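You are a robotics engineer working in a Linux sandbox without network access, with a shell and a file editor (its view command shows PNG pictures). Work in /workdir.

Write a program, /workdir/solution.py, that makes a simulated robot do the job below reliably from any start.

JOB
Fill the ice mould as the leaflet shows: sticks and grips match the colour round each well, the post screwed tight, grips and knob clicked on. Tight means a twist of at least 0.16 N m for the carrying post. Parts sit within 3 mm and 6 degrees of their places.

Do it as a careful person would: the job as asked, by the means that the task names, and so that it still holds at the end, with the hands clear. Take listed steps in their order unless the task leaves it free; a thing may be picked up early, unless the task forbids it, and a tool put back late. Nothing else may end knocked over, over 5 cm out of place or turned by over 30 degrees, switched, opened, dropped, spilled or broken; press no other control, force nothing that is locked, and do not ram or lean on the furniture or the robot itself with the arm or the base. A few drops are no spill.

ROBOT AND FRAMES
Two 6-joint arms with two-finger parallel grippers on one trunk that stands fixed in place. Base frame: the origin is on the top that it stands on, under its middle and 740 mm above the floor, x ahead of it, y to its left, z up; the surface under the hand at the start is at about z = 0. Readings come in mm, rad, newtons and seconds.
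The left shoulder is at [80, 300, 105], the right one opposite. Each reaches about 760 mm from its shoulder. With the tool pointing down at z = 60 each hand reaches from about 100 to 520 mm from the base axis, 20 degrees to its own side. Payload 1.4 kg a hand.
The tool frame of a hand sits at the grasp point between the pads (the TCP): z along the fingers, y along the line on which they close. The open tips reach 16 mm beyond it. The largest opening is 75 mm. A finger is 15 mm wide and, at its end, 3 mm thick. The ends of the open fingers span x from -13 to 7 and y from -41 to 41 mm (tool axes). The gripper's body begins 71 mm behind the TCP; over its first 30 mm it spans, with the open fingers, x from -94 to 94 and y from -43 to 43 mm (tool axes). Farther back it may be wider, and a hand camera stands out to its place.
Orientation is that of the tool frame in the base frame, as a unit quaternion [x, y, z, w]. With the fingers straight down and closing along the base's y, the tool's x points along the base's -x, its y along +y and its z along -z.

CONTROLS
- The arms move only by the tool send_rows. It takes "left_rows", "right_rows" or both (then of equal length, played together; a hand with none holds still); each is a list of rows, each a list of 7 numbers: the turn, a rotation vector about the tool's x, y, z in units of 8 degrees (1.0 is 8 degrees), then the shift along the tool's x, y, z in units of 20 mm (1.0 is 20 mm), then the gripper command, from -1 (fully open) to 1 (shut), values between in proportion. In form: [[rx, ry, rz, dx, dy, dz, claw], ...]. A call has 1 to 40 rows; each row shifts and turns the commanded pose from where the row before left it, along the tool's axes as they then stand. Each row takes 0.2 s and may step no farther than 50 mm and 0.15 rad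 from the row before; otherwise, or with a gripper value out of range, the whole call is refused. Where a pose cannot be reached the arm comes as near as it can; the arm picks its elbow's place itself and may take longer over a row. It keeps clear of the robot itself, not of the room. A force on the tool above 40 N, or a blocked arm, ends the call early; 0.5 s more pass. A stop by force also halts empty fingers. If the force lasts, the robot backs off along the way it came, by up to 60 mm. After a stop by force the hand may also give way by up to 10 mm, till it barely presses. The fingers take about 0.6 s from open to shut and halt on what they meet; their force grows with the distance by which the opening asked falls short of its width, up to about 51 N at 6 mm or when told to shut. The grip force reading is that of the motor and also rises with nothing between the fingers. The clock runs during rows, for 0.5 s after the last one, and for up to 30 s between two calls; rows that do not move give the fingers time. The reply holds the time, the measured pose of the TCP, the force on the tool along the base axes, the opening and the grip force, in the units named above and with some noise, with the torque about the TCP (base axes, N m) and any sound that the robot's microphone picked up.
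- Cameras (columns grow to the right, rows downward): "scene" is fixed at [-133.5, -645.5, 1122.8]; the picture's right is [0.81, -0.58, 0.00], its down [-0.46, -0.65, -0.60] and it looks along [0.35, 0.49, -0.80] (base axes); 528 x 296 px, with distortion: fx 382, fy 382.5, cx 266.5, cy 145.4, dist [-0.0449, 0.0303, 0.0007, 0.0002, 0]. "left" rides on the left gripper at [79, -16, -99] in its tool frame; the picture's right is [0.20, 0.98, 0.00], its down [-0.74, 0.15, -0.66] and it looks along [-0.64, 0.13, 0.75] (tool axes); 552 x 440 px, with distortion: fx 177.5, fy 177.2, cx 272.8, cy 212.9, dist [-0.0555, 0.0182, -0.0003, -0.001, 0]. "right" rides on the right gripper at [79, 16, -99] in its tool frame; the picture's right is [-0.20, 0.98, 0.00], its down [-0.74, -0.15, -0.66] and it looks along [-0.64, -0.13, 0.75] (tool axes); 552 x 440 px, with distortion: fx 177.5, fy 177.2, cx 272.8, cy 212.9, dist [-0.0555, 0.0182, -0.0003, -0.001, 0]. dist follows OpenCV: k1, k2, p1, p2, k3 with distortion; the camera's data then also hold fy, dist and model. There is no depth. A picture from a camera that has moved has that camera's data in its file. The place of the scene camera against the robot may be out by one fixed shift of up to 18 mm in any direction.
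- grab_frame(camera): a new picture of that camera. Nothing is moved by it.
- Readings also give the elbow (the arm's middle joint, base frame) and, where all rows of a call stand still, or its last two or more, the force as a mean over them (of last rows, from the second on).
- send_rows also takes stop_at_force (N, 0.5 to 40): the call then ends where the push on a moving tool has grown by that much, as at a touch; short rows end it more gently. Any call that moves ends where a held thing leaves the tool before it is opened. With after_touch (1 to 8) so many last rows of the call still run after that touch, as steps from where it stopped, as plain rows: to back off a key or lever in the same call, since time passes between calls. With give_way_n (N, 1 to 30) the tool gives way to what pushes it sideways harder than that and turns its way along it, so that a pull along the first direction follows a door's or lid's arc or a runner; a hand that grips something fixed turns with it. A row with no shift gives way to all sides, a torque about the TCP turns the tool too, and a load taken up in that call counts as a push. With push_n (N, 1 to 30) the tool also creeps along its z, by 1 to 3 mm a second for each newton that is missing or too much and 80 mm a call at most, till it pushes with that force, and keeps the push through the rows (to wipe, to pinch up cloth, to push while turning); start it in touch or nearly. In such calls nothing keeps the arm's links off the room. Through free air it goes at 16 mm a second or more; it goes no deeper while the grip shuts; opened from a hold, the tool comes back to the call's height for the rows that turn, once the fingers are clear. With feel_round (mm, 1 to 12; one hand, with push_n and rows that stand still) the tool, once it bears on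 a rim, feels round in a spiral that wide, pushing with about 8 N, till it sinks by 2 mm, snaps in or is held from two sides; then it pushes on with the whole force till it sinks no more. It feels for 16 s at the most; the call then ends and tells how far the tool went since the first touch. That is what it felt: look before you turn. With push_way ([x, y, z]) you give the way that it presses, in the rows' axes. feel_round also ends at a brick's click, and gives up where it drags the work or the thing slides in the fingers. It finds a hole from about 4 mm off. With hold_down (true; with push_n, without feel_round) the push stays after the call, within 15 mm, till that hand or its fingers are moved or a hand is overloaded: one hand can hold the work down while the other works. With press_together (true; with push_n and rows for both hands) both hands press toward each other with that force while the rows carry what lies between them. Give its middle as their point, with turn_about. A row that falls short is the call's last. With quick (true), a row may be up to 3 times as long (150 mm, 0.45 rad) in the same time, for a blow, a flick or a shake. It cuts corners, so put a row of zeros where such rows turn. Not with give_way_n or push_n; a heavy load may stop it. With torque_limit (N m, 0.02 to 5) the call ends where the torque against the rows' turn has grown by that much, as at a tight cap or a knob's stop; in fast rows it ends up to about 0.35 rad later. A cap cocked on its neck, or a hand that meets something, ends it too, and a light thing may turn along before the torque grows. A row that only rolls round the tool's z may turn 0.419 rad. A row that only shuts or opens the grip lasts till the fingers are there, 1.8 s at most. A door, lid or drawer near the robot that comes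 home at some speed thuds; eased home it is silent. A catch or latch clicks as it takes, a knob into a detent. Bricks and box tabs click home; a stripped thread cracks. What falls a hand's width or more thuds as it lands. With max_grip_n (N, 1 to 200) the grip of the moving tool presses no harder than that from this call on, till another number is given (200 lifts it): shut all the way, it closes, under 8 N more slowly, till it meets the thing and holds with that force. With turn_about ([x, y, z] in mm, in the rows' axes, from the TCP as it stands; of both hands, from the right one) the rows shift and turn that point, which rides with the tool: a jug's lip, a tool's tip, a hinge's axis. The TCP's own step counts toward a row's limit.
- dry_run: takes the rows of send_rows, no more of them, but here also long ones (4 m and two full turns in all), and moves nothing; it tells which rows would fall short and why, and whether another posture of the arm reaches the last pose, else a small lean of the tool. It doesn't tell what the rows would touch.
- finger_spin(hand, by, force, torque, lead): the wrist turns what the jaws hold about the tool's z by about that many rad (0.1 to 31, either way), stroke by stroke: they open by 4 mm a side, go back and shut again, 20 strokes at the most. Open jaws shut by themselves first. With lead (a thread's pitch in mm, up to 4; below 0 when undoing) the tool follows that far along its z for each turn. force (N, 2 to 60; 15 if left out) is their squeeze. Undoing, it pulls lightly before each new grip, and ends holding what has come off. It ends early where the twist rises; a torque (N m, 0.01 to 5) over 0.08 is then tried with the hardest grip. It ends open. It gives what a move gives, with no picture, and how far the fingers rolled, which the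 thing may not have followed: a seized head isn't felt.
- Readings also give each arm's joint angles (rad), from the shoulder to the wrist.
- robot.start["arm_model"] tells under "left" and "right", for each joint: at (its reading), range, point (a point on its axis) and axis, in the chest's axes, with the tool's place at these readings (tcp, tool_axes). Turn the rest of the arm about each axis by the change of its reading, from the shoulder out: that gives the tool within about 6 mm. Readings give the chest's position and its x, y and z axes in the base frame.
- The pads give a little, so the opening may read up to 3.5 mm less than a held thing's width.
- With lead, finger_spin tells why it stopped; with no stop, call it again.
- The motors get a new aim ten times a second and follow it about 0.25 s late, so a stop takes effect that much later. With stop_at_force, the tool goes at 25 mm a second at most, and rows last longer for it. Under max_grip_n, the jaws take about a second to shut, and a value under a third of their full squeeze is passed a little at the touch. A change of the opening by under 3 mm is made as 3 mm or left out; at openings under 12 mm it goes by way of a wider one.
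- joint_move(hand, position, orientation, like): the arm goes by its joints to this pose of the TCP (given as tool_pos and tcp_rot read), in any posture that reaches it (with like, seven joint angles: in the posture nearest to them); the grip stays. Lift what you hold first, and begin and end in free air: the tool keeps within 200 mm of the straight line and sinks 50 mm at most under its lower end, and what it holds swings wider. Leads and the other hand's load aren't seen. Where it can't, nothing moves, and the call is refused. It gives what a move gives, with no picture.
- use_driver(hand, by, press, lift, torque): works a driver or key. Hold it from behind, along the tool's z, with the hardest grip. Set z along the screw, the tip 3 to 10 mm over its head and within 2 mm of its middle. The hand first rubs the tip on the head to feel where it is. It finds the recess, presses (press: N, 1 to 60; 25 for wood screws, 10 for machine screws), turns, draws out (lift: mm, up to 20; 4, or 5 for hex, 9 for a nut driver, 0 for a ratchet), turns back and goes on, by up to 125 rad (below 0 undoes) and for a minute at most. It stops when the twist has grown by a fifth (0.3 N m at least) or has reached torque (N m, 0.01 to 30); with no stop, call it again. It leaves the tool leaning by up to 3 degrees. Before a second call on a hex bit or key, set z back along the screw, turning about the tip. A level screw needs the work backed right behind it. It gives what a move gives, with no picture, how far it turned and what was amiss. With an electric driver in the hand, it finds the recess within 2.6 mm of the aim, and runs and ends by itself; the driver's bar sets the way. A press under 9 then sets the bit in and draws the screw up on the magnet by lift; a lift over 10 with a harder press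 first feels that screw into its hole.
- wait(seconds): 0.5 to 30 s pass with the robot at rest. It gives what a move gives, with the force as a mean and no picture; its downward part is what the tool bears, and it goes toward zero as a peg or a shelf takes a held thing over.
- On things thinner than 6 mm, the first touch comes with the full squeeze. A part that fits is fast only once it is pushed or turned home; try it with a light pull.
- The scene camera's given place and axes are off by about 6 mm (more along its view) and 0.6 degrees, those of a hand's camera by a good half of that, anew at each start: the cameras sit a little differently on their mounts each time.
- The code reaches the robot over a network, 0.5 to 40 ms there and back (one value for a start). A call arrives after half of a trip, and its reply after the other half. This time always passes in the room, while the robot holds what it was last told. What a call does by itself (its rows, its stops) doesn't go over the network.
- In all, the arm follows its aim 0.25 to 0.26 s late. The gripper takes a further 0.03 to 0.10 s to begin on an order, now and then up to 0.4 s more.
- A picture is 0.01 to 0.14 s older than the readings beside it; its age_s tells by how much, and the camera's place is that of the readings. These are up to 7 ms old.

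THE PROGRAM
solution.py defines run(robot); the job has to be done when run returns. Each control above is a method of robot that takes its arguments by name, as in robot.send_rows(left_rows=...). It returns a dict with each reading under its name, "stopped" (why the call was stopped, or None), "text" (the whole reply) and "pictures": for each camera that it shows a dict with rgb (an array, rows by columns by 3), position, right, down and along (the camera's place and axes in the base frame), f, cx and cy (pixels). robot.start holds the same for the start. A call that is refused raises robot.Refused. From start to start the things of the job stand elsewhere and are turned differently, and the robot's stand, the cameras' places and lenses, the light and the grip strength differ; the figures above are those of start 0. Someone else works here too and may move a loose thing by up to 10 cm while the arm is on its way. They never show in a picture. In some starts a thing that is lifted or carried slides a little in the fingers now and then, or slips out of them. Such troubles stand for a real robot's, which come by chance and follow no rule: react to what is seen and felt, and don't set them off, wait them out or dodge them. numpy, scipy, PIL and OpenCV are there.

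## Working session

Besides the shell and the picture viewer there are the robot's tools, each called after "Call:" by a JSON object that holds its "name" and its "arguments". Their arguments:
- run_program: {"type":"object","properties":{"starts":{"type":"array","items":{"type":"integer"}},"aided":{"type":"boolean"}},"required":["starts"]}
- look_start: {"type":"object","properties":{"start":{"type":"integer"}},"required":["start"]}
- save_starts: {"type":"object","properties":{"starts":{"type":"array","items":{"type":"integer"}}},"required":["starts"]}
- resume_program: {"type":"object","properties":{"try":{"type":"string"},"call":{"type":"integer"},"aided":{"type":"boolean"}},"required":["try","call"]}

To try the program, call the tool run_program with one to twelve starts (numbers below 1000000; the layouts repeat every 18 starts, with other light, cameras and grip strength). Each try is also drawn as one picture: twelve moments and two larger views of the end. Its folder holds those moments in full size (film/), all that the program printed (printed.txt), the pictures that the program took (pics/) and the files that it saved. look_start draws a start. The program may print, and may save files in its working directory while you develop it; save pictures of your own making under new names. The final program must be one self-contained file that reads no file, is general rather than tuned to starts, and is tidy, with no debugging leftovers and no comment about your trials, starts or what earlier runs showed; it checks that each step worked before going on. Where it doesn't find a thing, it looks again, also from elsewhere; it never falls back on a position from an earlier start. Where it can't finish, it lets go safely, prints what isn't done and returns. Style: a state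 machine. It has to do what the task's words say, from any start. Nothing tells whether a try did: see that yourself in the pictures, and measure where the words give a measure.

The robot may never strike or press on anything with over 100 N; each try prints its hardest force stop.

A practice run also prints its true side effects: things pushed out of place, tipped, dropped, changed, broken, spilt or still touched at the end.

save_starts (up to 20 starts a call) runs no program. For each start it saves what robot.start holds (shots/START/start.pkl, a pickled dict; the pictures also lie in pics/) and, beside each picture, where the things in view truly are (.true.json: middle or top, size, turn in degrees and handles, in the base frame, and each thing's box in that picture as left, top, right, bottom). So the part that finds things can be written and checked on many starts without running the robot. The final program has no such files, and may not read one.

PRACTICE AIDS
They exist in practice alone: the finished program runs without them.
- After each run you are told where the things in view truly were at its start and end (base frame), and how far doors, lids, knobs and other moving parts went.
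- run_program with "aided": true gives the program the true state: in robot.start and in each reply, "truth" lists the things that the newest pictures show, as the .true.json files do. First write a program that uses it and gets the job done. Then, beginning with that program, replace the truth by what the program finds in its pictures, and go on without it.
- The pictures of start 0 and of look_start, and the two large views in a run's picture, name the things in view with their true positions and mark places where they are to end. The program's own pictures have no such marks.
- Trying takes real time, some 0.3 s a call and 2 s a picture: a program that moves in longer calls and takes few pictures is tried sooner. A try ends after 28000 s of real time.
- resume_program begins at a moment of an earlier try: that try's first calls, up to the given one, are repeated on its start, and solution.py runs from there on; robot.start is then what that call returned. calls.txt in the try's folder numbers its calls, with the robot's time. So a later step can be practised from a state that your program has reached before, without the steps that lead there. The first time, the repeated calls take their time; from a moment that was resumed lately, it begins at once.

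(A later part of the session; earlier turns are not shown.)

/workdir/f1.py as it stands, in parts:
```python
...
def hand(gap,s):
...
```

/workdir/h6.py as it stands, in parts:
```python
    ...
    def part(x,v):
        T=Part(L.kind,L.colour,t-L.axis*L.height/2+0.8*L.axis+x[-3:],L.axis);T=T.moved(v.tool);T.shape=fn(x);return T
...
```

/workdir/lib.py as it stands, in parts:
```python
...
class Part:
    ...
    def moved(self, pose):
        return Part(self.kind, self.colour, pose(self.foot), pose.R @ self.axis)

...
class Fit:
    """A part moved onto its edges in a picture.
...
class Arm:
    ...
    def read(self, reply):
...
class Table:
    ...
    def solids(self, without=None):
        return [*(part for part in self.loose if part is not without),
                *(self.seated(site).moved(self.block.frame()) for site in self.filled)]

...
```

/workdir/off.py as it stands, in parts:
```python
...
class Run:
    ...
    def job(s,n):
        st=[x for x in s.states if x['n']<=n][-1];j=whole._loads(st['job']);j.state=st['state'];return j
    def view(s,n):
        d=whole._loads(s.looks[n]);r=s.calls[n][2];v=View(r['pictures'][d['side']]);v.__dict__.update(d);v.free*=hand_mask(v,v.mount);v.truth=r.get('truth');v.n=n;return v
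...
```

```bash
cd /workdir && cat src/a_geom.py; cat off.py ver.py v5.py; grep -n "refus\|short\|body" runs/024_start113/log.txt | head -20
```

```text
"""Fills the ice mould in the leaflet's order: post, tubes, sticks, grips, knob."""
import re
from collections import Counter, namedtuple
from contextlib import suppress
from enum import Enum, auto
from functools import lru_cache

import cv2
import numpy as np
from scipy.optimize import least_squares
from scipy.sparse.csgraph import dijkstra
from scipy.spatial.transform import Rotation

# ---------------------------------------------------------------- geometry (mm, rad)

UP = np.array([0.0, 0.0, 1.0])
FINGERS_DOWN = np.diag([-1.0, 1.0, -1.0])
SIDE = {"left": 1, "right": -1}
OTHER = {"left": "right", "right": "left"}

UPPER_ARM, FOREARM, FOREARM_RISE, WRIST_DROP = 264.0, np.hypot(245, 60), np.arctan2(60, 245), 74.0
WRIST_TO_TCP = np.array([44.0, 0.0, 166.3])
JOINT_MIN = np.array([-2.583, -1.536, 0.33, -1.536, 0.035, -2.059])
JOINT_MAX = np.array([3.019, 2.059, 3.054, 1.536, 3.107, 2.059])


def rot_x(a):
    c, s = np.cos(a), np.sin(a)
    return np.array([[1, 0, 0], [0, c, -s], [0, s, c]])


def rot_y(a):
    c, s = np.cos(a), np.sin(a)
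    return np.array([[c, 0, s], [0, 1, 0], [-s, 0, c]])


def rot_z(a):
    c, s = np.cos(a), np.sin(a)
    return np.array([[c, -s, 0], [s, c, 0], [0, 0, 1]])


def rot(vector):
    return cv2.Rodrigues(np.asarray(vector, float))[0]


def rotvec(matrix):
    return Rotation.from_matrix(matrix).as_rotvec()


def norm(v):
    return np.linalg.norm(v, axis=-1)


def unit(v):
    return v / (norm(v)[..., None] + 1e-12)


def wrap(angle, period=2 * np.pi):
    return (angle + period / 2) % period - period / 2


def level(angle):
    """Horizontal unit vector(s) with this heading."""
    return np.stack([np.cos(angle), np.sin(angle), np.zeros_like(angle)], -1)


def attitude(heading, lean):
    """Tool orientation: jaws level, fingers leaning from straight down toward the heading."""
    return rot_z(heading) @ rot_y(-lean) @ FINGERS_DOWN


class Pose:
    def __init__(self, p, R):
        self.p, self.R = np.array(p, float), R

    def __matmul__(self, other):
        return Pose(self.p + self.R @ other.p, self.R @ other.R)

    def __call__(self, points):
        return np.asarray(points, float) @ self.R.T + self.p

    def inverse(self):
        return Pose(-self.R.T @ self.p, self.R.T)

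    def shifted(self, by):
        return Pose(self.p + by, self.R)

    def turned(self, vector, about):
        R = rot(vector)
        return Pose(about + R @ (self.p - about), R @ self.R)

    def toward(self, other, share):
        return Pose(self.p + share * (other.p - self.p), rot(share * rotvec(other.R @ self.R.T)) @ self.R)


STILL = Pose(np.zeros(3), np.eye(3))


def chain(side, q):
    """The tool's pose, and a point on and the direction of each joint's axis."""
    s = SIDE[side]
    base = np.array([60.0, 300.0 * s, 105.0])
    R0 = rot_z(-s * q[0])
    shoulder = base + 20 * R0[:, 0]
    R = R0 @ rot_y(q[1])
    elbow = shoulder + UPPER_ARM * R[:, 2]
    R = R @ rot_y(q[2] - np.pi / 2)
    pitch = elbow + R @ [245.0, 0.0, 60.0]
    R3 = R @ rot_y(q[3] - np.pi / 2)
    wrist = pitch - WRIST_DROP * R3[:, 2]
    R4 = R3 @ rot_x(s * (q[4] - np.pi / 2))
    R = R4 @ rot_z(s * q[5]) @ FINGERS_DOWN
    points = np.array([base, shoulder, elbow, pitch, wrist, wrist])
    axes = np.array([-s * UP, R0[:, 1], R0[:, 1], R0[:, 1], s * R3[:, 0], s * R4[:, 2]])
    return Pose(wrist + R @ WRIST_TO_TCP, R), points, axes


def forward(side, q):
    return chain(side, q)[0]


def jacobian(side, q, point):
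    _, points, axes = chain(side, q)
    return np.vstack([np.cross(axes, point - points).T, axes.T])


def inverse(side, pose):
    """Joint angles (elbow up) for a tool pose, or None beyond the arm's length."""
    s = SIDE[side]
    wrist = pose.p - pose.R @ WRIST_TO_TCP - [60.0, 300.0 * s, 105.0]
    swing = np.arctan2(wrist[1], wrist[0])
    M = rot_z(-swing) @ pose.R @ FINGERS_DOWN
    pitch = np.arctan2(M[0, 2], M[2, 2])
    x = np.hypot(wrist[0], wrist[1]) - 20 + WRIST_DROP * np.sin(pitch)
    z = wrist[2] + WRIST_DROP * np.cos(pitch)
    span = np.hypot(x, z)
    if not 30 < span < UPPER_ARM + FOREARM:
        return None
    upper = np.arctan2(z, x) + np.arccos((UPPER_ARM ** 2 + span ** 2 - FOREARM ** 2) / (2 * UPPER_ARM * span))
    fore = FOREARM_RISE - np.arctan2(z - UPPER_ARM * np.sin(upper), x - UPPER_ARM * np.cos(upper))
    return np.array([-s * swing, np.pi / 2 - upper, fore + upper, pitch - fore + np.pi / 2,
                     np.pi / 2 - s * np.arcsin(M[1, 2]), s * np.arctan2(M[1, 0], M[1, 1])])


def joint_room(q):
    return -1.0 if q is None else min((q - JOINT_MIN).min(), (JOINT_MAX - q).min())


class Trouble(Exception):
    """A step can't go on as planned."""

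from whole import *
import whole
import pickle,glob,sys,time
from show import show
np.set_printoptions(precision=2,suppress=True,linewidth=200)
class Run:
    def __init__(s,name):
        s.dir=sorted(glob.glob('/workdir/runs/%s/'%name))[0];f=open(s.dir+'rec.pkl','rb');s.calls={};s.looks={};s.states=[];n=None;pend=[]
        while True:
            try: x=pickle.load(f)
            except Exception: break
            if x[0]=='start': s.start=x[2]
            elif x[0]=='note':
                if n is None: n=x[2]['n']
                if x[1]=='look': s.looks[x[2]['n']]=x[2]['data']
                if x[1]=='state': s.states.append(x[2])
            else: n=(n or 0)+1;s.calls[n]=x
    def job(s,n):
        st=[x for x in s.states if x['n']<=n][-1];j=whole._loads(st['job']);j.state=st['state'];return j
    def view(s,n):
        d=whole._loads(s.looks[n]);r=s.calls[n][2];v=View(r['pictures'][d['side']]);v.__dict__.update(d);v.free*=hand_mask(v,v.mount);v.truth=r.get('truth');v.n=n;return v
    def q(s,n,side): return np.delete(np.array(s.calls[n][2][side+'_joint angles']),2)
    def commands(s,n):
        """joint commands of the rows of call n (valid while never astray)"""
        out=None;cmd={h:forward(h,np.delete(np.array(s.start[h+'_joint angles']),2)) for h in SIDE}
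        st=[x for x in s.states if x['n']<n][-1];j=whole._loads(st['job']);cmd={h:a.command for h,a in j.arms.items()}
        for k in range(st['n']+1,n+1):
            name,kw,r=s.calls[k]
            if name=="joint_move": cmd[kw["hand"]]=Pose(kw["position"],Rotation.from_quat(kw["orientation"]).as_matrix())
            if name=='send_rows':
                h='left' if 'left_rows' in kw else 'right';out=[]
                for row in kw[h+'_rows']:
                    cmd[h]=cmd[h]@Pose(np.array(row[3:6])*20,rot(np.radians(8)*np.array(row[:3])));out.append(inverse(h,cmd[h]))
        return h,np.array(out)
def draw(v,curves,sc=2,pose=None,box=None,col=(255,0,0)):
    im=cv2.resize(np.clip(v.rgb,0,255).astype(np.uint8),None,fx=sc,fy=sc,interpolation=cv2.INTER_CUBIC)
    for k,X in enumerate(curves):
        if len(X)==0: continue
        uv=v.pixels(X,pose) if X.shape[-1]==3 else X
        for u in uv:
            if abs(u).max()<2000: cv2.circle(im,tuple(np.round(((u+.5)*sc-.5)*8).astype(int)),7,[(255,0,0),(0,255,255),(255,255,0),(0,0,255)][k%4] if col is None else col,-1,cv2.LINE_AA,3)
    if box is not None:
        x,y,w,h=[int(b*sc) for b in box];im=np.pad(im,((h,h),(w,w),(0,0)))[y+h-h//2:y+2*h-h//2,x+w-w//2:x+2*w-w//2]
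    return im[::-1,::-1].copy()
def rings(b): return np.repeat(b.well(np.arange(6)),40,0)+RING_RADIUS*np.tile(level(np.arange(40)*np.pi/20),(6,1))
def out(ims,cols=3): show(ims,'/workdir/view/a.png',cols,flip=False)
class Done(BaseException): pass
class Replay:
    class Refused(Exception): pass
    def __init__(s,R,n=0,stop=10**9): s.R,s.start,s.n,s.stop=R,R.start,n,stop
    def __getattr__(s,name):
        def call(**kw):
            s.n+=1
            if s.n>s.stop or s.n not in s.R.calls: raise Done
            c=s.R.calls[s.n];assert c[0]==name,(s.n,c[0],name);return c[2]
        return call
def replay(R,n0=0,stop=10**9):
    rb=Replay(R,n0,stop)
    if n0: st=[x for x in R.states if x['n']==n0][0];j=whole._loads(st['job'],rb);s=State[st['state']]
    else: j=Job(rb);s=State.START
    try: j.run(s)
    except Done: pass
    return j
"""ver.py RUNPREFIX: twist, clicks, sounds, retries of each try"""
import sys,glob,re
for d in sorted(glob.glob('runs/%s*/log.txt'%sys.argv[1]),key=lambda d:int(re.search(r'start(\d+)',d)[1])):
    L=open(d).read();sc=L[L.rfind(' SCREW'):];sc=sc[:re.search(r'\n#\d+ t=\S+ [A-Z]',sc).start()] if re.search(r'\n#\d+ t=\S+ [A-Z]',sc) else sc
    T=[float(re.search(r'T \[(.*?)\]',l)[1].split()[2]) for l in sc[sc.rfind('jaws (0,)'):].split('\n') if 'T [' in l]
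    sounds=re.findall(r"heard: ([^']*)",L)
    P=re.findall(r'press (\S+) .*snap',L)
    print(d[5:-8],'strokes',sc.count('jaws (0, 12)'),'tighten',sc.count('jaws (0,)'),'Tz',T[:-2],'| sounds',{s:sounds.count(s) for s in set(sounds)},'rock',L.count('ROCK'),'align',L.count(' ALIGN'),'troubles',L.count(' RECOVER'),'checks',L.count('fit[check]'))
from off import *
# v5.py RUN n,n,.. [scale]: whole pictures with known solids and load
R=Run(sys.argv[1]);ims=[]
for n in map(int,sys.argv[2].split(',')):
    v=R.view(n);j=R.job(n-1);cur=[p.outline(v.pose.p,6)[0] for p in j.table.solids()]
    if v.load: cur.append(v.load.moved(v.tool).outline(v.pose.p,4)[0])
    c=v.pixels(v.tool([12,0,28.]));w=int(sys.argv[3]) if len(sys.argv)>3 else 200
    im=draw(v,cur,420/w,box=(c[0],c[1],w,w),col=(255,0,0));cv2.putText(im,'%d'%n,(3,14),0,.5,(255,255,0));ims.append(im)
out(ims,3)
188:   #242 send_rows: None ["left hand out of reach, approached as far as the arm can: row 4 (row 4: the arm would meet the robot's body; short by 4.0 mm and 0.0 rad)"]
195:   #255 send_rows: None ["left hand out of reach, approached as far as the arm can: row 4 (row 4: the arm would meet the robot's body; short by 4.0 mm and 0.0 rad)"]
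202:   #265 send_rows: None ["left hand out of reach, approached as far as the arm can: row 4 (row 4: the arm would meet the robot's body; short by 3.0 mm and 0.0 rad)"]
209:   #288 send_rows: None ["left hand out of reach, approached as far as the arm can: row 4 (row 4: the arm would meet the robot's body; short by 4.0 mm and 0.0 rad)"]
216:   #301 send_rows: None ["left hand out of reach, approached as far as the arm can: row 4 (row 4: the arm would meet the robot's body; short by 4.0 mm and 0.0 rad)"]
223:   #311 send_rows: None ["left hand out of reach, approached as far as the arm can: row 4 (row 4: the arm would meet the robot's body; short by 3.0 mm and 0.0 rad)"]
230:   #333 send_rows: None ["left hand out of reach, approached as far as the arm can: row 4 (row 4: the arm would meet the robot's body; short by 4.0 mm and 0.0 rad)"]
237:   #346 send_rows: None ["left hand out of reach, approached as far as the arm can: row 4 (row 4: the arm would meet the robot's body; short by 4.0 mm and 0.0 rad)"]
244:   #356 send_rows: None ["left hand out of reach, approached as far as the arm can: row 4 (row 4: the arm would meet the robot's body; short by 4.0 mm and 0.0 rad)"]
```

```bash
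cd /workdir && sed -n 120,215p runs/024_start113/log.txt | cut -c1-190
```

```text
      #153 jaws (44,) gap 43.7 moved [-1.29  2.37 -0.04] F [-3.1 -7.2 -2.4] T [-0.01 -0.05  0.07]
      #156 jaws (0,) gap 27.0 moved [ 1.98 -1.33 -0.  ] F [9.  5.7 3. ] T [-0.05  0.39  0.16]
      #157 follow* err [2.19 0.62 5.8 ] rot 15 F [6.  1.8 8.9] T [-0.02  0.43  0.35] gap 26.6
      #158 follow* err [2.67 0.83 5.86] rot 19 F [ 3.5 -0.4 10.3] T [-0.06  0.24  0.4 ] gap 26.6
      #159 follow* err [2.64 0.75 5.7 ] rot 23 F [6.6 1.4 6.6] T [0.01 0.36 0.44] gap 26.6
      #160 jaws (44,) gap 43.7 moved [-2.54 -0.36 -5.25] F [3.4 0.9 3.2] T [-0.03  0.13  0.13]
      #162 follow* err [-0.14  0.54 -1.45] rot 3 F [-5.3 -6.4 -5. ] T [ 0.06 -0.13 -0.03] gap 43.7
#169 t=318 PICK left tube at [275.76 287.58   5.15] -> Site(kind='tube', well=5) merit 8 lean 22
      fit[pick] tube shown 1.00 agreed 0.93 moved [-0.61  0.13  1.51]
      fit[pick] tube shown 0.98 agreed 0.88 moved [0.32 0.23 0.64]
      #175 jaws (0,) gap 32.2 moved [ 0.14  0.27 -0.07] F [0.2 2.2 3.6] T [-0.03  0.12  0.05]
      #176 follow* err [0.14 0.63 0.06] rot 8 F [-0.4 -0.5 -5.2] T [-0.02 -0.15  0.04] gap 32.2
      load moved along 0.1 across -0.3 y -0.4 pivot -0.0
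      load [10.8  -0.51 42.  ] [-0.37  0.   -0.93]
#177 t=326 CARRY 
#179 t=332 ALIGN 
      #180 sight dblock [ 1.24 -2.24  0.22] tilt [ 4. -1.] offset [-0.53  2.92 19.55]
      load moved along -12.7 across 0.3 y 0.3 pivot -0.0
      #182 sight dblock [-0.47  0.56 -0.25] tilt [2. 1.] offset [-1.59 -0.45 -3.99]
ALIGN: the tube has slid in the fingers
#182 t=333 RECOVER 
      #183 follow* err [-0.65  0.14 -1.96] rot 3 F [-9.4 10.5 -5.6] T [-0.11 -0.12  0.01] gap 32.2
      #184 follow* err [ 2.06 -2.51  2.14] rot 19 F [ 2.3 -1.8  2.3] T [-0.04 -0.04 -0.01] gap 32.2
      load moved along 7.7 across 0.8 y 0.1 pivot 0.0
#185 t=336 CARRY 
      #187 follow err [-6.26  5.99 -7.21] rot 36 F [-3.1  2.4 -4. ] T [0.11 0.03 0.09] gap 32.2
#187 t=340 ALIGN 
ALIGN: the block isn't where it was
#188 t=340 RECOVER 
      #189 follow* err [-0.53  0.08 -0.  ] rot 3 F [-11.6  10.5  -5.1] T [-0.09 -0.08  0.  ] gap 32.2
      #190 follow* err [ 2.13 -2.24  0.34] rot 10 F [-3.1  2.8 -1.4] T [-0.05 -0.1   0.01] gap 32.2
#191 t=343 LOCATE 
#194 t=347 CARRY 
      #196 follow err [-7.53  6.02 -0.73] rot 36 F [-10.2   9.8  -3.3] T [ 0.13 -0.01  0.09] gap 32.2
#196 t=352 ALIGN 
      #197 sight dblock [ 1.34 -3.04  0.42] tilt [ 4. -0.] offset [-5.93 13.22 18.83]
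      #198 follow err [-1.72 -0.86  5.95] rot 14 F [ 8.2 -7.2  3.4] T [0.03 0.2  0.01] gap 32.2
      #199 sight dblock [-0.25  1.35 -0.45] tilt [5. 1.] offset [-2.2  -2.18 12.87]
      #200 follow err [-0.2  -0.37  5.16] rot 10 F [ 7.8 -6.4  3.9] T [0.01 0.21 0.04] gap 32.2
      #201 sight dblock [-0.05  0.31 -0.29] tilt [ 3. -0.] offset [-0.14 -0.96 11.01]
#201 t=355 LOWER 
      #202 follow* err [-0.59  0.    4.96] rot 7 F [10.6 -9.5  5.6] T [ 0.11  0.14 -0.03] gap 32.2
      #203 sight dblock [-0.56 -0.3  -0.59] tilt [7. 2.] offset [ 0.24  0.02 -2.57]
      ROCK tube
      #204 follow* err [ 2.83 -2.75  2.77] rot 17 F [-9.8  9.8 -3.8] T [-0.13 -0.07 -0.09] gap 32.2
      #205 sight dblock [ 1.06 -0.17 -1.27] tilt [ 4. -4.] offset [ 1.97 -3.53 -3.89]
      #206 follow* err [ 2.45 -2.72 -0.66] rot 13 F [-10.2   9.8  -4.5] T [-0.16 -0.08  0.01] gap 32.2
#206 t=362 ALIGN 
      #207 sight dblock [ 0.16 -0.28  0.17] tilt [ 5. -4.] offset [ 3.48 -7.09 12.03]
      #209 sight dblock [-0.89  0.71 -0.31] tilt [ 4. -1.] offset [-0.56 -2.18  9.61]
      #211 sight dblock [ 0.07 -0.07 -0.29] tilt [3. 1.] offset [0.63 0.51 6.66]
#211 t=365 LOWER 
      #212 follow* err [-0.16  0.76  4.9 ] rot 5 F [ 9.5 -9.1  5.6] T [ 0.11  0.14 -0.03] gap 32.2
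      #213 sight dblock [-0.1   0.22 -0.62] tilt [5. 0.] offset [ 0.24  0.47 -2.65]
      ROCK tube
      #214 follow* err [ 2.07 -2.65  1.17] rot 16 F [-9.3  9.1 -3.2] T [-0.16 -0.02 -0.08] gap 32.2
      #215 sight dblock [ 0.78 -0.59 -1.01] tilt [ 5. -4.] offset [ 1.07 -3.18 -5.72]
      #216 follow* err [ 1.04 -1.07  4.97] rot 9 F [ 3.9 -4.9  3.3] T [0.18 0.03 0.14] gap 32.2
#216 t=372 RELEASE 
      #217 jaws (48,) gap 48.1 moved [-0.03  0.12 -0.06] F [ 2.6 -2.2  3.3] T [0.16 0.02 0.1 ]
      #218 follow* err [ 3.19 -2.52  1.41] rot 19 F [-10.1   8.9  -5.6] T [-0.1  -0.11  0.05] gap 48.1
#218 t=374 CHECK 
      #219 sight dblock [ 0.82 -0.79  0.47] tilt [ 6. -2.] 
      fit[check] tube shown 0.00 agreed 0.00 moved [0. 0. 0.]
      #222 sight dblock [-0.83  1.74  0.12] tilt [-3.  2.] 
      fit[check] tube shown 0.61 agreed 0.86 moved [ 0.21  0.25 -1.58]
#238 t=378 PICK left tube at [268.61 212.37   5.58] -> Site(kind='tube', well=4) merit 16 lean 42
      fit[pick] tube shown 1.00 agreed 0.86 moved [-0.33 -2.52  2.42]
   #242 send_rows: None ["left hand out of reach, approached as far as the arm can: row 4 (row 4: the arm would meet the robot's body; short by 4.0 mm and 0.0 rad)"]
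PICK: the left arm was held up: out of reach
#242 t=385 RECOVER 
      #243 follow* err [ 0.87 -0.23 -4.1 ] rot 4 F [ 2.5  3.  -4.9] T [-0.03 -0.11 -0.06] gap 48.1
      #244 jaws (48,) gap 48.1 moved [-0.48  0.51 -0.29] F [ 1.5  1.6 -4.8] T [-0.05 -0.13 -0.02]
#251 t=387 PICK left tube at [268.28 209.85   8.  ] -> Site(kind='tube', well=4) merit 15 lean 42
      fit[pick] tube shown 1.00 agreed 0.84 moved [-0.41  1.44  0.15]
   #255 send_rows: None ["left hand out of reach, approached as far as the arm can: row 4 (row 4: the arm would meet the robot's body; short by 4.0 mm and 0.0 rad)"]
PICK: the left arm was held up: out of reach
#255 t=391 RECOVER 
      #256 follow* err [ 1.72 -1.27 -2.79] rot 14 F [ 0.4  0.  -4.2] T [-0.03 -0.19  0.07] gap 48.1
      #257 jaws (48,) gap 48.1 moved [-0.68  0.53 -0.27] F [ 0.5 -0.3 -4.4] T [-0.02 -0.15  0.09]
#261 t=393 PICK left tube at [267.87 211.29   8.15] -> Site(kind='tube', well=4) merit 14 lean 42
      fit[pick] tube shown 1.00 agreed 0.86 moved [ 0.7  -0.25 -0.03]
   #265 send_rows: None ["left hand out of reach, approached as far as the arm can: row 4 (row 4: the arm would meet the robot's body; short by 3.0 mm and 0.0 rad)"]
PICK: the left arm was held up: out of reach
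#265 t=396 RECOVER 
      #266 follow* err [ 0.67  0.47 -3.55] rot 10 F [ 1.3  0.9 -5.8] T [-0.1  -0.13 -0.05] gap 48.1
      #267 jaws (48,) gap 48.1 moved [-0.52  0.31 -0.14] F [ 1.   2.3 -5.3] T [-0.07 -0.11 -0.03]
#284 t=399 PICK left tube at [268.56 211.04   8.11] -> Site(kind='tube', well=4) merit 16 lean 42
      fit[pick] tube shown 1.00 agreed 0.87 moved [-0.63  0.33  0.04]
   #288 send_rows: None ["left hand out of reach, approached as far as the arm can: row 4 (row 4: the arm would meet the robot's body; short by 4.0 mm and 0.0 rad)"]
PICK: the left arm was held up: out of reach
#288 t=403 RECOVER 
      #289 follow* err [ 1.63 -0.46 -2.33] rot 20 F [-0.1 -0.6 -3.9] T [-0.08 -0.1   0.04] gap 48.1
      #290 jaws (48,) gap 48.1 moved [-0.43  0.33 -0.17] F [-0.6 -0.9 -4.7] T [-0.06 -0.13  0.06]
#297 t=405 PICK left tube at [267.94 211.37   8.16] -> Site(kind='tube', well=4) merit 15 lean 42
      fit[pick] tube shown 1.00 agreed 0.83 moved [ 0.14  0.11 -0.22]
```

```bash
cd /workdir && cat > q_body.py <<'E'
from off import *
# all dry runs and 'meet the robot' events in the runs: joints
import re
rows=[]
for d in sorted(glob.glob('runs/02[234]*/log.txt')):
    L=open(d).read()
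    for m in re.finditer(r'#(\d+) send_rows: None \["(\w+) hand.*?(row \d+: [^)]*)\)',L):
        rows.append((d[5:-8],int(m[1]),m[2],m[3]))
for r in rows[:30]: print(r)
print(len(rows))
E
python3 q_body.py; cat mock.py | head -80
```

```text
('022_start37', 743, 'left', "row 1: the arm can't take that pose from this posture; short by 0.0 mm and 0.052 rad")
('022_start37', 765, 'left', "row 1: the arm can't take that pose from this posture; short by 0.0 mm and 0.052 rad")
('022_start50', 443, 'left', "row 1: the arm can't take that pose from this posture; short by 0.0 mm and 0.052 rad")
('022_start53', 107, 'right', "row 1: the arm can't take that pose from this posture; short by 0.0 mm and 0.052 rad")
('023_start103', 149, 'right', "row 1: the arm can't take that pose from this posture; short by 0.0 mm and 0.052 rad")
('023_start104', 395, 'left', "row 1: the arm can't take that pose from this posture; short by 0.0 mm and 0.052 rad")
('023_start108', 138, 'right', "row 1: the arm can't take that pose from this posture; short by 0.0 mm and 0.052 rad")
('023_start109', 585, 'left', "row 1: the arm can't take that pose from this posture; short by 0.0 mm and 0.052 rad")
('024_start113', 242, 'left', "row 4: the arm would meet the robot's body; short by 4.0 mm and 0.0 rad")
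('024_start113', 255, 'left', "row 4: the arm would meet the robot's body; short by 4.0 mm and 0.0 rad")
('024_start113', 265, 'left', "row 4: the arm would meet the robot's body; short by 3.0 mm and 0.0 rad")
('024_start113', 288, 'left', "row 4: the arm would meet the robot's body; short by 4.0 mm and 0.0 rad")
('024_start113', 301, 'left', "row 4: the arm would meet the robot's body; short by 4.0 mm and 0.0 rad")
('024_start113', 311, 'left', "row 4: the arm would meet the robot's body; short by 3.0 mm and 0.0 rad")
('024_start113', 333, 'left', "row 4: the arm would meet the robot's body; short by 4.0 mm and 0.0 rad")
('024_start113', 346, 'left', "row 4: the arm would meet the robot's body; short by 4.0 mm and 0.0 rad")
('024_start113', 356, 'left', "row 4: the arm would meet the robot's body; short by 4.0 mm and 0.0 rad")
('024_start114', 155, 'right', "row 1: the arm can't take that pose from this posture; short by 0.0 mm and 0.052 rad")
('024_start119', 140, 'right', "row 1: the arm can't take that pose from this posture; short by 0.0 mm and 0.052 rad")
('024_start122', 368, 'left', "row 1: the arm can't take that pose from this posture; short by 0.0 mm and 0.052 rad")
('024_start122', 389, 'left', "row 1: the arm can't take that pose from this posture; short by 0.0 mm and 0.052 rad")
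('024_start122', 410, 'left', "row 1: the arm can't take that pose from this posture; short by 0.0 mm and 0.052 rad")
22
"""kinematic mock: true layout, no vision"""
import sys,json,glob,pickle,time,numpy as np
src=open('/workdir/lib.py').read()+open('/workdir/src/t_task.py').read()
S={'__name__':'sol'};exec(compile(src,'solution.py','exec'),S);globals().update({k:v for k,v in S.items() if not k.startswith('__')})
np.set_printoptions(precision=2,suppress=True,linewidth=200)
def layout(s,shift=(0,0)):
    T={}
    for f in glob.glob(f'/workdir/shots/{s}/pics/*.true.json'):
        for t in json.load(open(f))['things']: T[(t['name'],tuple(t['centre']))]=t
    T=list(T.values());b=[t for t in T if 'block' in t['name']][0];B=Block(b['centre'][0]+shift[0],b['centre'][1]+shift[1],np.radians(b['yaw']+120))
    P=[]
    for t in T:
        n=t['name'].split()
        if n[1] in('stick','post','knob'): P.append(Part(n[1],{'cucumber':'green','carrot':'orange','beetroot':'purple'}.get(n[0]),[*t['centre'][:2],4]))
    st=[t for t in T if 'stick' in t['name']][0];R=rot_z(np.radians(st['yaw']+90))
    P+=[Part('tube',None,p.foot+R@[-135,0,0]) for p in P if p.kind=='stick']
    po=[t for t in T if 'post' in t['name']][0];R=rot_z(np.radians(po['yaw']+90));kn=[p for p in P if p.kind=='knob'][0];d=unit(np.array([*po['centre'][:2],4])-kn.foot);e=np.cross(d,UP)
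    g=[t for t in T if t['name']=='green grip'][0];g=np.array([*g['centre'][:2],4.])
    for (i,j),c in zip([(0,0),(0,1),(0,-1),(-1,0),(-1,1),(-1,-1)],['green','orange','purple','green','purple','orange']): P.append(Part('grip',c,g+60*i*e+75*j*d))
    return B,P
def body_room(h,p):
    o=[]
    for c,r in (((91,-19*SIDE[h],-82),72),((-1,41,-10),73),((-1,-41,-10),73),((0,59,-55),70),((0,-59,-55),70)):
        for y in (300,-300):
            Q=p(np.array(c,float))-[65,y,0];o.append(np.hypot(norm(Q[:2]),max(Q[2]-99,0))-r)
    return min(o)
class Robot:
    class Refused(Exception): pass
    def __init__(s,n):
        s.start=pickle.load(open(f'/workdir/shots/{n}/start.pkl','rb'));s.t=0;s.calls=0;s.pics=0
        s.q={h:np.delete(np.array(s.start[h+'_joint angles']),2) for h in SIDE};s.cmd={};s.gap={h:75. for h in SIDE};s.tz=0;s.width=0;s.trace=[]
    def reply(s):
        r=dict(stopped=None,text='')
        for h in SIDE: r.update({h+'_joint angles':np.insert(s.q[h],2,0),h+'_tool_pos':forward(h,s.q[h]).p,h+'_finger_gap':s.gap[h],h+'_contact_force':[0,0,0],h+'_torque':[0,0,s.tz]})
        return r
    def send_rows(s,left_rows=None,right_rows=None,**kw):
        h='left' if left_rows else 'right';rows=left_rows or right_rows;assert len(rows)<=40
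        for r in rows:
            assert norm(np.array(r[3:6]))*20<=50 and np.radians(8)*norm(np.array(r[:3]))<=.15,r
            s.cmd[h]=s.cmd[h]@Pose(np.array(r[3:6])*20,rot(np.radians(8)*np.array(r[:3])));c=inverse(h,s.cmd[h])
            if body_room(h,s.cmd[h])<0: print('   BODY',h,s.cmd[h].p,round(body_room(h,s.cmd[h])))
            s.q[h]=np.clip(s.q[h],c-lag(h,c,1),c-lag(h,c,-1));s.gap[h]=(1-r[6])*37.5 or s.width
        s.t+=.2*len(rows)+.5+(.5 if kw else 0);s.calls+=1
        return s.reply()
    def dry_run(s,**kw):
        h='left' if 'left_rows' in kw else 'right';p=s.cmd[h];s.dry=getattr(s,'dry',0)+1
        bad=[]
        for k,r in enumerate(kw[h+'_rows']):
            p=p@Pose(np.array(r[3:6])*20,rot(np.radians(8)*np.array(r[:3])))
            if body_room(h,p)<0: bad.append(str(k+1))
        return dict(text='would fall short: row '+', '.join(bad) if bad else '')
    def joint_move(s,hand,position,orientation,like): s.t+=.7;s.cmd[hand]=Pose(position,Rotation.from_quat(orientation).as_matrix());return s.reply()
    def grab_frame(s,camera): s.pics+=1;return dict(pictures=s.start['pictures'])
def play(n,shift=(0,0),verbose=False):
    B,P=layout(n,shift);R=Robot(n);job=Job(R);log=[];cpu={}
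    for h,a in job.arms.items(): R.cmd[h]=a.command
    vis=[];MARG=Counter()
    def rt(arm,goal,ob,rnd):
        t=time.process_time();r=_route(arm,goal,ob,rnd);t=time.process_time()-t
        if t>.7: MARG['%s%s'%(state.name,job.move.site and job.move.site.kind)]+=round(t,1)
        return r
    S['route']=rt
    def rings(view,block,solids=(),*a):
        o=np.tile(level(np.arange(60)*np.pi/30),(6,1));pts=np.repeat(block.well(np.arange(6)),60,0)+RING_RADIUS*o
        if job.move.site and job.arm.load: vis.append((int(view.shows(pts,view.pixels(pts),solids,2.).sum()),job.move.site))
        return B.frame()
    S['fit_rings']=rings;S['find_block']=lambda *a:B.frame();S['fit_fingers']=lambda *a:None
    S['ring_colours']=lambda *a:np.tile(np.eye(3),(2,1));S["fit_load"]=lambda v,t,l,*a,**k:l
    class F:
        def __init__(s,v,p,*a,**k): s.part,s.shown,s.agreed=Part(p.kind,p.colour,p.foot,p.axis),1,1
    S['Fit']=F
    def search(views,kind,colour,count,known,block):
        return [p for p in P if (p.kind,p.colour)==(kind,colour) and p not in known and sum(bool(steep(v,p.foot)) for v in views)>=1][:count]
    S['search_parts']=search
    Arm.calibrate=lambda s,*a:(B,0.)
    def press(s,q,f): s.sounds='snap';R.t+=.2*len(f)+.7
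    Arm.press=press
    turned=[0]
    def swing(s,load,foot,heading,free=True):
        if not free and heading<s.heading: turned[0]+=s.heading-heading
```

```bash
cd /workdir && cat src/b_vision.py; cat > q_shown.py <<'E'
from off import *
import collections
names=sorted(d.split('/')[1] for d in glob.glob('runs/02[34]*/log.txt'))
k=int(sys.argv[1]);res=[]
for name in names[k::2]:
    R=Run(name)
    for n in R.looks:
        st=[x for x in R.states if x['n']<n][-1]
        if st['state'] not in('ALIGN',): continue
        v=R.view(n)
        if not v.load: continue
        j=R.job(n-1);part=v.load.moved(v.tool);jaws=v.tool.R[:,1]
        moves=np.vstack([np.array([np.cross(jaws,part.axis),jaws,part.axis]).T,np.zeros((3,3))])
        f=Fit(v,part,moves*[.6,.4,1.2],j.table.solids())
        res.append((name,n,part.kind,f.shown,f.agreed,f.ends_agreed))
pickle.dump(res,open('/tmp/shown%d.pkl'%k,'wb'))
E
(OMP_NUM_THREADS=1 python3 q_shown.py 0 & OMP_NUM_THREADS=1 python3 q_shown.py 1; wait); python3 - <<'E'
import pickle,numpy as np
np.set_printoptions(precision=2,suppress=True)
R=pickle.load(open('/tmp/shown0.pkl','rb'))+pickle.load(open('/tmp/shown1.pkl','rb'))
for k in('post','tube','stick','grip','knob'):
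    A=np.array([r[3:] for r in R if r[2]==k]);print(k,len(A),'shown',np.percentile(A[:,0],[0,2,5,10,25,50,90]),'ends',np.percentile(A[:,2],[0,2,5,10,25,50,90]))
E
grep -H "load moved along -\?[2-9]\.\|load moved along -\?[0-9][0-9]" runs/02[0-4]*/log.txt | cut -c6-120
```

```text
# ---------------------------------------------------------------- pictures

BLOCK_RADIUS, BLOCK_TOP, WELL_CIRCLE, RING_RADIUS, TRAY_TOP = 100.0, 30.0, 63.7, 25.1, 4.0


class View:
    """A picture, its lens, and the best known pose of its camera."""

    def __init__(self, picture):
        rgb = picture["rgb"].astype(np.float32)
        cast = rgb[385:435, 235:285].mean((0, 1)) * [0.975, 1.0, 1.01]   # the gripper's grey body
        self.rgb = (rgb * cast.mean() / cast).astype(np.float32)
        self.focal = np.array([picture["f"], picture.get("fy", picture["f"])])
        self.centre = np.array([picture["cx"], picture["cy"]])
        self.dist = np.array(picture.get("dist", np.zeros(5)), float)
        u, _, v = np.linalg.svd(np.array([picture["right"], picture["down"], picture["along"]], float).T)
        self.pose = Pose(picture["position"], u @ v)
        self.free = np.ones(self.rgb.shape[:2], np.float32)
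        self.free[:4] = self.free[-4:] = self.free[:, :4] = self.free[:, -4:] = 0

    def pixels(self, points, pose=None):
        pose = pose or self.pose
        local = (np.asarray(points, float) - pose.p) @ pose.R
        depth = np.maximum(local[..., 2], 1e-3)
        x, y = np.clip(local[..., 0] / depth, -9, 9), np.clip(local[..., 1] / depth, -9, 9)
        k1, k2, p1, p2, k3 = self.dist
        r2 = np.minimum(x * x + y * y, 5.0)
        gain = 1 + r2 * (k1 + r2 * (k2 + r2 * k3))
        return np.stack([x * gain + 2 * p1 * x * y + p2 * (r2 + 2 * x * x),
                         y * gain + p1 * (r2 + 2 * y * y) + 2 * p2 * x * y], -1) * self.focal + self.centre

    def sample(self, image, pixels):
        flat = pixels.reshape(-1, 2).astype(np.float32)
        count = len(flat)
        flat = np.vstack([flat, np.zeros((1024 - count % 1024, 2), np.float32)]).reshape(-1, 1024, 2)
        values = cv2.remap(image, flat, None, cv2.INTER_LINEAR, borderMode=cv2.BORDER_REPLICATE)
        return values.reshape(-1, *image.shape[2:])[:count].reshape(pixels.shape[:-1] + image.shape[2:])

    def sees(self, pixels):
        return self.sample(self.free, pixels) > 0.99

    def shows(self, points, pixels, solids, margin):
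        """Which points are neither behind the hand nor behind one of the solids."""
        shown = self.sees(pixels)
        for solid in solids:
            shown &= ~solid.blocks(self.pose.p, points, margin)
        return shown

    def across(self, points, tangents, outward, pose=None):
        """Pixels of points on a curve, and the curve's outward normals in the picture."""
        at = self.pixels(points, pose)
        along = self.pixels(points + 0.1 * tangents, pose) - at
        normals = unit(np.stack([along[..., 1], -along[..., 0]], -1))
        sign = ((self.pixels(points + 0.1 * outward, pose) - at) * normals).sum(-1)
        return at, normals * np.where(sign < 0, -1.0, 1.0)[..., None]

    def profiles(self, image, at, normals, reach):
        """Offsets along the normals, and the image's step (inside less outside) at each of them."""
        offsets = np.arange(-reach - 1, reach + 1.01, 0.25)
        values = self.sample(image, at[:, None] + offsets[:, None] * normals[:, None])
        return offsets[4:-4], values[:, :-8] - values[:, 8:]

    def saturation(self):
        return 1 - (self.rgb.min(2) + 12) / (self.rgb.max(2) + 12)


def peaks(offsets, strength, preference=1.0):
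    """Place (finer than a pixel) and height of the best peak in each row."""
    best = (strength * preference).argmax(1)
    rows = np.arange(len(best))
    for _ in range(4):
        near = np.clip(best[:, None] + [0, -1, 1], 0, len(offsets) - 1)
        best = near[rows, strength[rows[:, None], near].argmax(1)]
    height = strength[rows, best]
    window = np.pad(strength, ((0, 0), (5, 5)))[rows[:, None], best[:, None] + np.arange(11)]
    weight = np.maximum(window - 0.6 * height[:, None], 0)
    place = offsets[best] + 0.25 * (weight @ np.arange(-5, 6)) / (weight.sum(1) + 1e-9)
    return place, np.where((best > 0) & (best < len(offsets) - 1), height, 0.0)


def robust_step(slopes, errors, weights, prior_root, prior_errors, scale):
    """One outlier-proof least-squares step with a Gaussian prior; also gives the information matrix."""
    step = np.zeros(slopes.shape[1])
    for _ in range(6):
        w = weights / (1 + ((errors - slopes @ step) / scale) ** 2) ** 2
        information = slopes.T @ (slopes * w[:, None]) + prior_root.T @ prior_root
        step = np.linalg.solve(information, slopes.T @ (w * errors) + prior_root.T @ prior_root @ prior_errors)
    return step, information


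class Block:
    def __init__(self, x, y, turn):
        self.centre, self.turn = np.array([x, y, BLOCK_TOP]), turn

    @staticmethod
    def at(frame):
        return Block(*frame.p[:2], np.arctan2(frame.R[1, 0], frame.R[0, 0]))

    def well(self, k):
        return self.centre + WELL_CIRCLE * level(self.turn + np.asarray(k) * np.pi / 3)

    def frame(self):
        return Pose(self.centre, rot_z(self.turn))


def search_block(view, pose):
    """How well six coloured rings stand out at their best place in the picture, and that place."""
    cell, origin = 2.0, np.array([60.0, -380.0])
    x, y = np.meshgrid(origin[0] + cell * np.arange(260), origin[1] + cell * np.arange(360), indexing="ij")
    at = view.pixels(np.stack([x, y, np.full_like(x, BLOCK_TOP)], -1), pose)
    seen = view.sees(at)
    coloured = np.clip((view.sample(view.saturation(), at) - 0.22) / 0.13, 0, 1)
    radius = cell * np.hypot(*np.mgrid[-18:19, -18:19])

    def share(image, inner, outer):
        kernel = ((radius > inner) & (radius < outer)).astype(np.float32)
        return cv2.filter2D(image.astype(np.float32), -1, kernel / kernel.sum())

    ring = share(coloured * seen, 18.5, 25) - share(np.where(seen, coloured, 1), 27, 34)
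    ring = cv2.blur(cv2.dilate(np.maximum(ring, 0), np.ones((3, 3))), (3, 3))
    padded, best = np.pad(ring, 40), (-1.0, None)
    for turn in np.radians(np.arange(0, 60, 2.0)):
        shifts = np.round(Block(0, 0, turn).well(np.arange(6))[:, :2] / cell).astype(int) + 40
        score = sum(padded[i:i + 260, j:j + 360] for i, j in shifts) / 6
        if score.max() > best[0]:
            best = (score.max(), Block(*(origin + cell * np.array(np.unravel_index(score.argmax(), score.shape))), turn))
    return best


def fit_rings(view, block, solids=(), shift=6.0, tilt=0.02, reaches=(7, 4, 2.5, 2)):
    """The block's frame as the picture shows it, from the rings' outer edges; None if they don't fit."""
    outward = np.tile(level(np.arange(60) * np.pi / 30), (6, 1))
    points = np.repeat(block.well(np.arange(6)), 60, 0) + RING_RADIUS * outward
    tangents = np.cross(UP, outward)
    chroma = view.rgb.max(2) - view.rgb.min(2)
    prior = np.diag([1 / shift, 1 / shift, 1 / shift, 1 / tilt, 1 / tilt, 1 / max(tilt, shift / 150), 1 / 0.15])
    total, pose = np.zeros(7), view.pose
    for reach in reaches:
        at, normals = view.across(points, tangents, outward, pose)
        open_ = view.shows(points, at, solids, 2.0)
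        if open_.sum() < 30:
            return None
        at, normals, used = at[open_], normals[open_], points[open_]
        errors, height = peaks(*view.profiles(chroma, at, normals, reach))
        errors -= total[6]
        found = height > 10
        moves = [pose.shifted(0.01 * e) for e in np.eye(3)] + [pose.turned(1e-4 * e, block.centre) for e in np.eye(3)]
        slopes = np.stack([((view.pixels(used, moved) - at) * normals).sum(1) / size
                           for moved, size in zip(moves, [0.01] * 3 + [1e-4] * 3)] + [np.ones(len(at))], 1)
        step, _ = robust_step(slopes, errors, found / 0.3 ** 2, prior, -total, max(reach / 2.5, 0.7))
        total += step
        pose = view.pose.turned(total[3:6], block.centre).shifted(total[:3])
    agree = found & (abs(errors - slopes @ step) < 0.6)
    if agree.sum() < 30 or agree.mean() < 0.55:
        return None
    return view.pose @ pose.inverse() @ block.frame()


def find_block(view, solids, turn):
    """The block's frame, wherever it is in the picture and though the camera's tilt is badly known; or None.

    Of the six like frames it is that nearest to the given turn; the solids stand in it."""
    across, given = np.cross(UP, unit(view.pose.R[:, 2] * [1, 1, 0])), view.pose
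    poses = [given.turned(tilt * across, given.p).shifted(-160 * tilt * UP) for tilt in (0, 0.05, -0.05, 0.1, -0.1)]
    (_, block), view.pose = max(((search_block(view, pose), pose) for pose in poses), key=lambda found: found[0][0])
    block.turn = turn + wrap(block.turn - turn, np.pi / 3)
    frame = fit_rings(view, block, [part.moved(block.frame()) for part in solids], 15, 0.06, (10, 7, 4, 2.5, 2, 2))
    frame, view.pose = frame and given @ view.pose.inverse() @ frame, given
    return frame

post 74 shown [0.68 0.68 0.68 0.69 0.69 0.71 0.72] ends [0.43 0.46 0.52 0.56 0.62 0.68 0.81]
tube 444 shown [0.   0.   0.15 0.28 0.57 0.61 0.63] ends [0.   0.   0.15 0.52 0.81 0.9  0.99]
stick 395 shown [0.15 0.26 0.38 0.51 0.57 0.59 0.61] ends [0.44 0.51 0.58 0.63 0.66 0.68 0.96]
grip 408 shown [0.35 0.38 0.41 0.54 0.69 0.7  0.72] ends [0.61 0.72 0.75 0.79 0.86 0.93 1.  ]
knob 71 shown [0.59 0.59 0.6  0.6  0.61 0.62 0.64] ends [0.54 0.56 0.6  0.62 0.66 0.75 0.93]
020_start24/log.txt:      load moved along -2.3 across -0.5 y 0.2
020_start24/log.txt:      load moved along -2.2 across -0.6 y 0.2
020_start25/log.txt:      load moved along -4.6 across 1.2 y 0.3
020_start28/log.txt:      load moved along -3.9 across -0.3 y -0.9
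021_start1/log.txt:      load moved along -16.5 across -0.1 y -0.3
021_start12/log.txt:      load moved along -2.4 across -0.9 y 0.3
021_start12/log.txt:      load moved along -3.0 across 0.9 y -0.4
021_start14/log.txt:      load moved along -3.9 across 2.6 y -0.3
021_start2/log.txt:      load moved along -2.3 across 0.4 y -0.4
021_start3/log.txt:      load moved along 2.4 across -0.4 y -0.5
021_start3/log.txt:      load moved along -3.2 across 0.3 y 0.8
021_start3/log.txt:      load moved along 3.7 across -0.0 y 0.0
021_start3/log.txt:      load moved along -6.2 across 0.0 y 0.7
021_start3/log.txt:      load moved along 6.6 across 0.3 y 0.5
021_start3/log.txt:      load moved along -5.1 across 0.2 y -0.1
021_start3/log.txt:      load moved along -3.4 across 0.0 y 0.2
021_start5/log.txt:      load moved along -2.4 across -0.4 y -0.2
021_start5/log.txt:      load moved along -2.7 across -0.5 y -0.7
021_start5/log.txt:      load moved along -3.8 across 0.1 y -0.4
021_start7/log.txt:      load moved along -4.5 across 1.9 y 0.5
021_start7/log.txt:      load moved along -6.5 across -0.5 y 0.3
021_start7/log.txt:      load moved along 6.3 across 0.8 y 0.1
021_start7/log.txt:      load moved along -7.1 across -0.0 y 0.0
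021_start7/log.txt:      load moved along 6.3 across 0.8 y 0.1
021_start7/log.txt:      load moved along -2.4 across 0.1 y 0.1
021_start7/log.txt:      load moved along 2.3 across -0.1 y 0.4
021_start7/log.txt:      load moved along 4.5 across 0.1 y -0.3
021_start7/log.txt:      load moved along -11.1 across -0.1 y 0.7
021_start9/log.txt:      load moved along -4.6 across 0.8 y 0.3
022_start37/log.txt:      load moved along -18.0 across -0.1 y -0.2 pivot -0.0
022_start38/log.txt:      load moved along -4.4 across -0.4 y -0.2 pivot -0.0
022_start40/log.txt:      load moved along -7.5 across 0.6 y 0.3 pivot 0.0
022_start44/log.txt:      load moved along -17.5 across -0.2 y -2.1 pivot 0.0
022_start44/log.txt:      load moved along -16.4 across -0.9 y 0.2 pivot 0.0
022_start51/log.txt:      load moved along -2.1 across -0.4 y 0.4 pivot -0.0
023_start100/log.txt:      load moved along -2.7 across -0.4 y 0.3 pivot 0.0
023_start100/log.txt:      load moved along -2.4 across -0.7 y 0.1 pivot -0.0
023_start104/log.txt:      load moved along -4.2 across -1.0 y -0.3 pivot 0.0
023_start106/log.txt:      load moved along 2.6 across 6.7 y -0.7 pivot -4.6
023_start106/log.txt:      load moved along -2.6 across -1.2 y 0.9 pivot 0.0
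023_start106/log.txt:      load moved along -2.7 across -0.4 y -0.4 pivot -0.0
023_start109/log.txt:      load moved along -3.6 across 0.1 y -0.1 pivot 0.0
023_start109/log.txt:      load moved along -5.5 across 2.0 y 0.3 pivot 0.0
023_start111/log.txt:      load moved along -2.7 across -0.2 y -0.1 pivot -0.0
023_start111/log.txt:      load moved along 2.3 across 2.1 y -0.0 pivot 0.0
024_start113/log.txt:      load moved along -12.7 across 0.3 y 0.3 pivot -0.0
024_start113/log.txt:      load moved along 7.7 across 0.8 y 0.1 pivot 0.0
024_start118/log.txt:      load moved along -4.4 across 0.2 y 0.4 pivot 0.0
024_start118/log.txt:      load moved along -4.3 across 0.4 y 0.1 pivot 0.0
```

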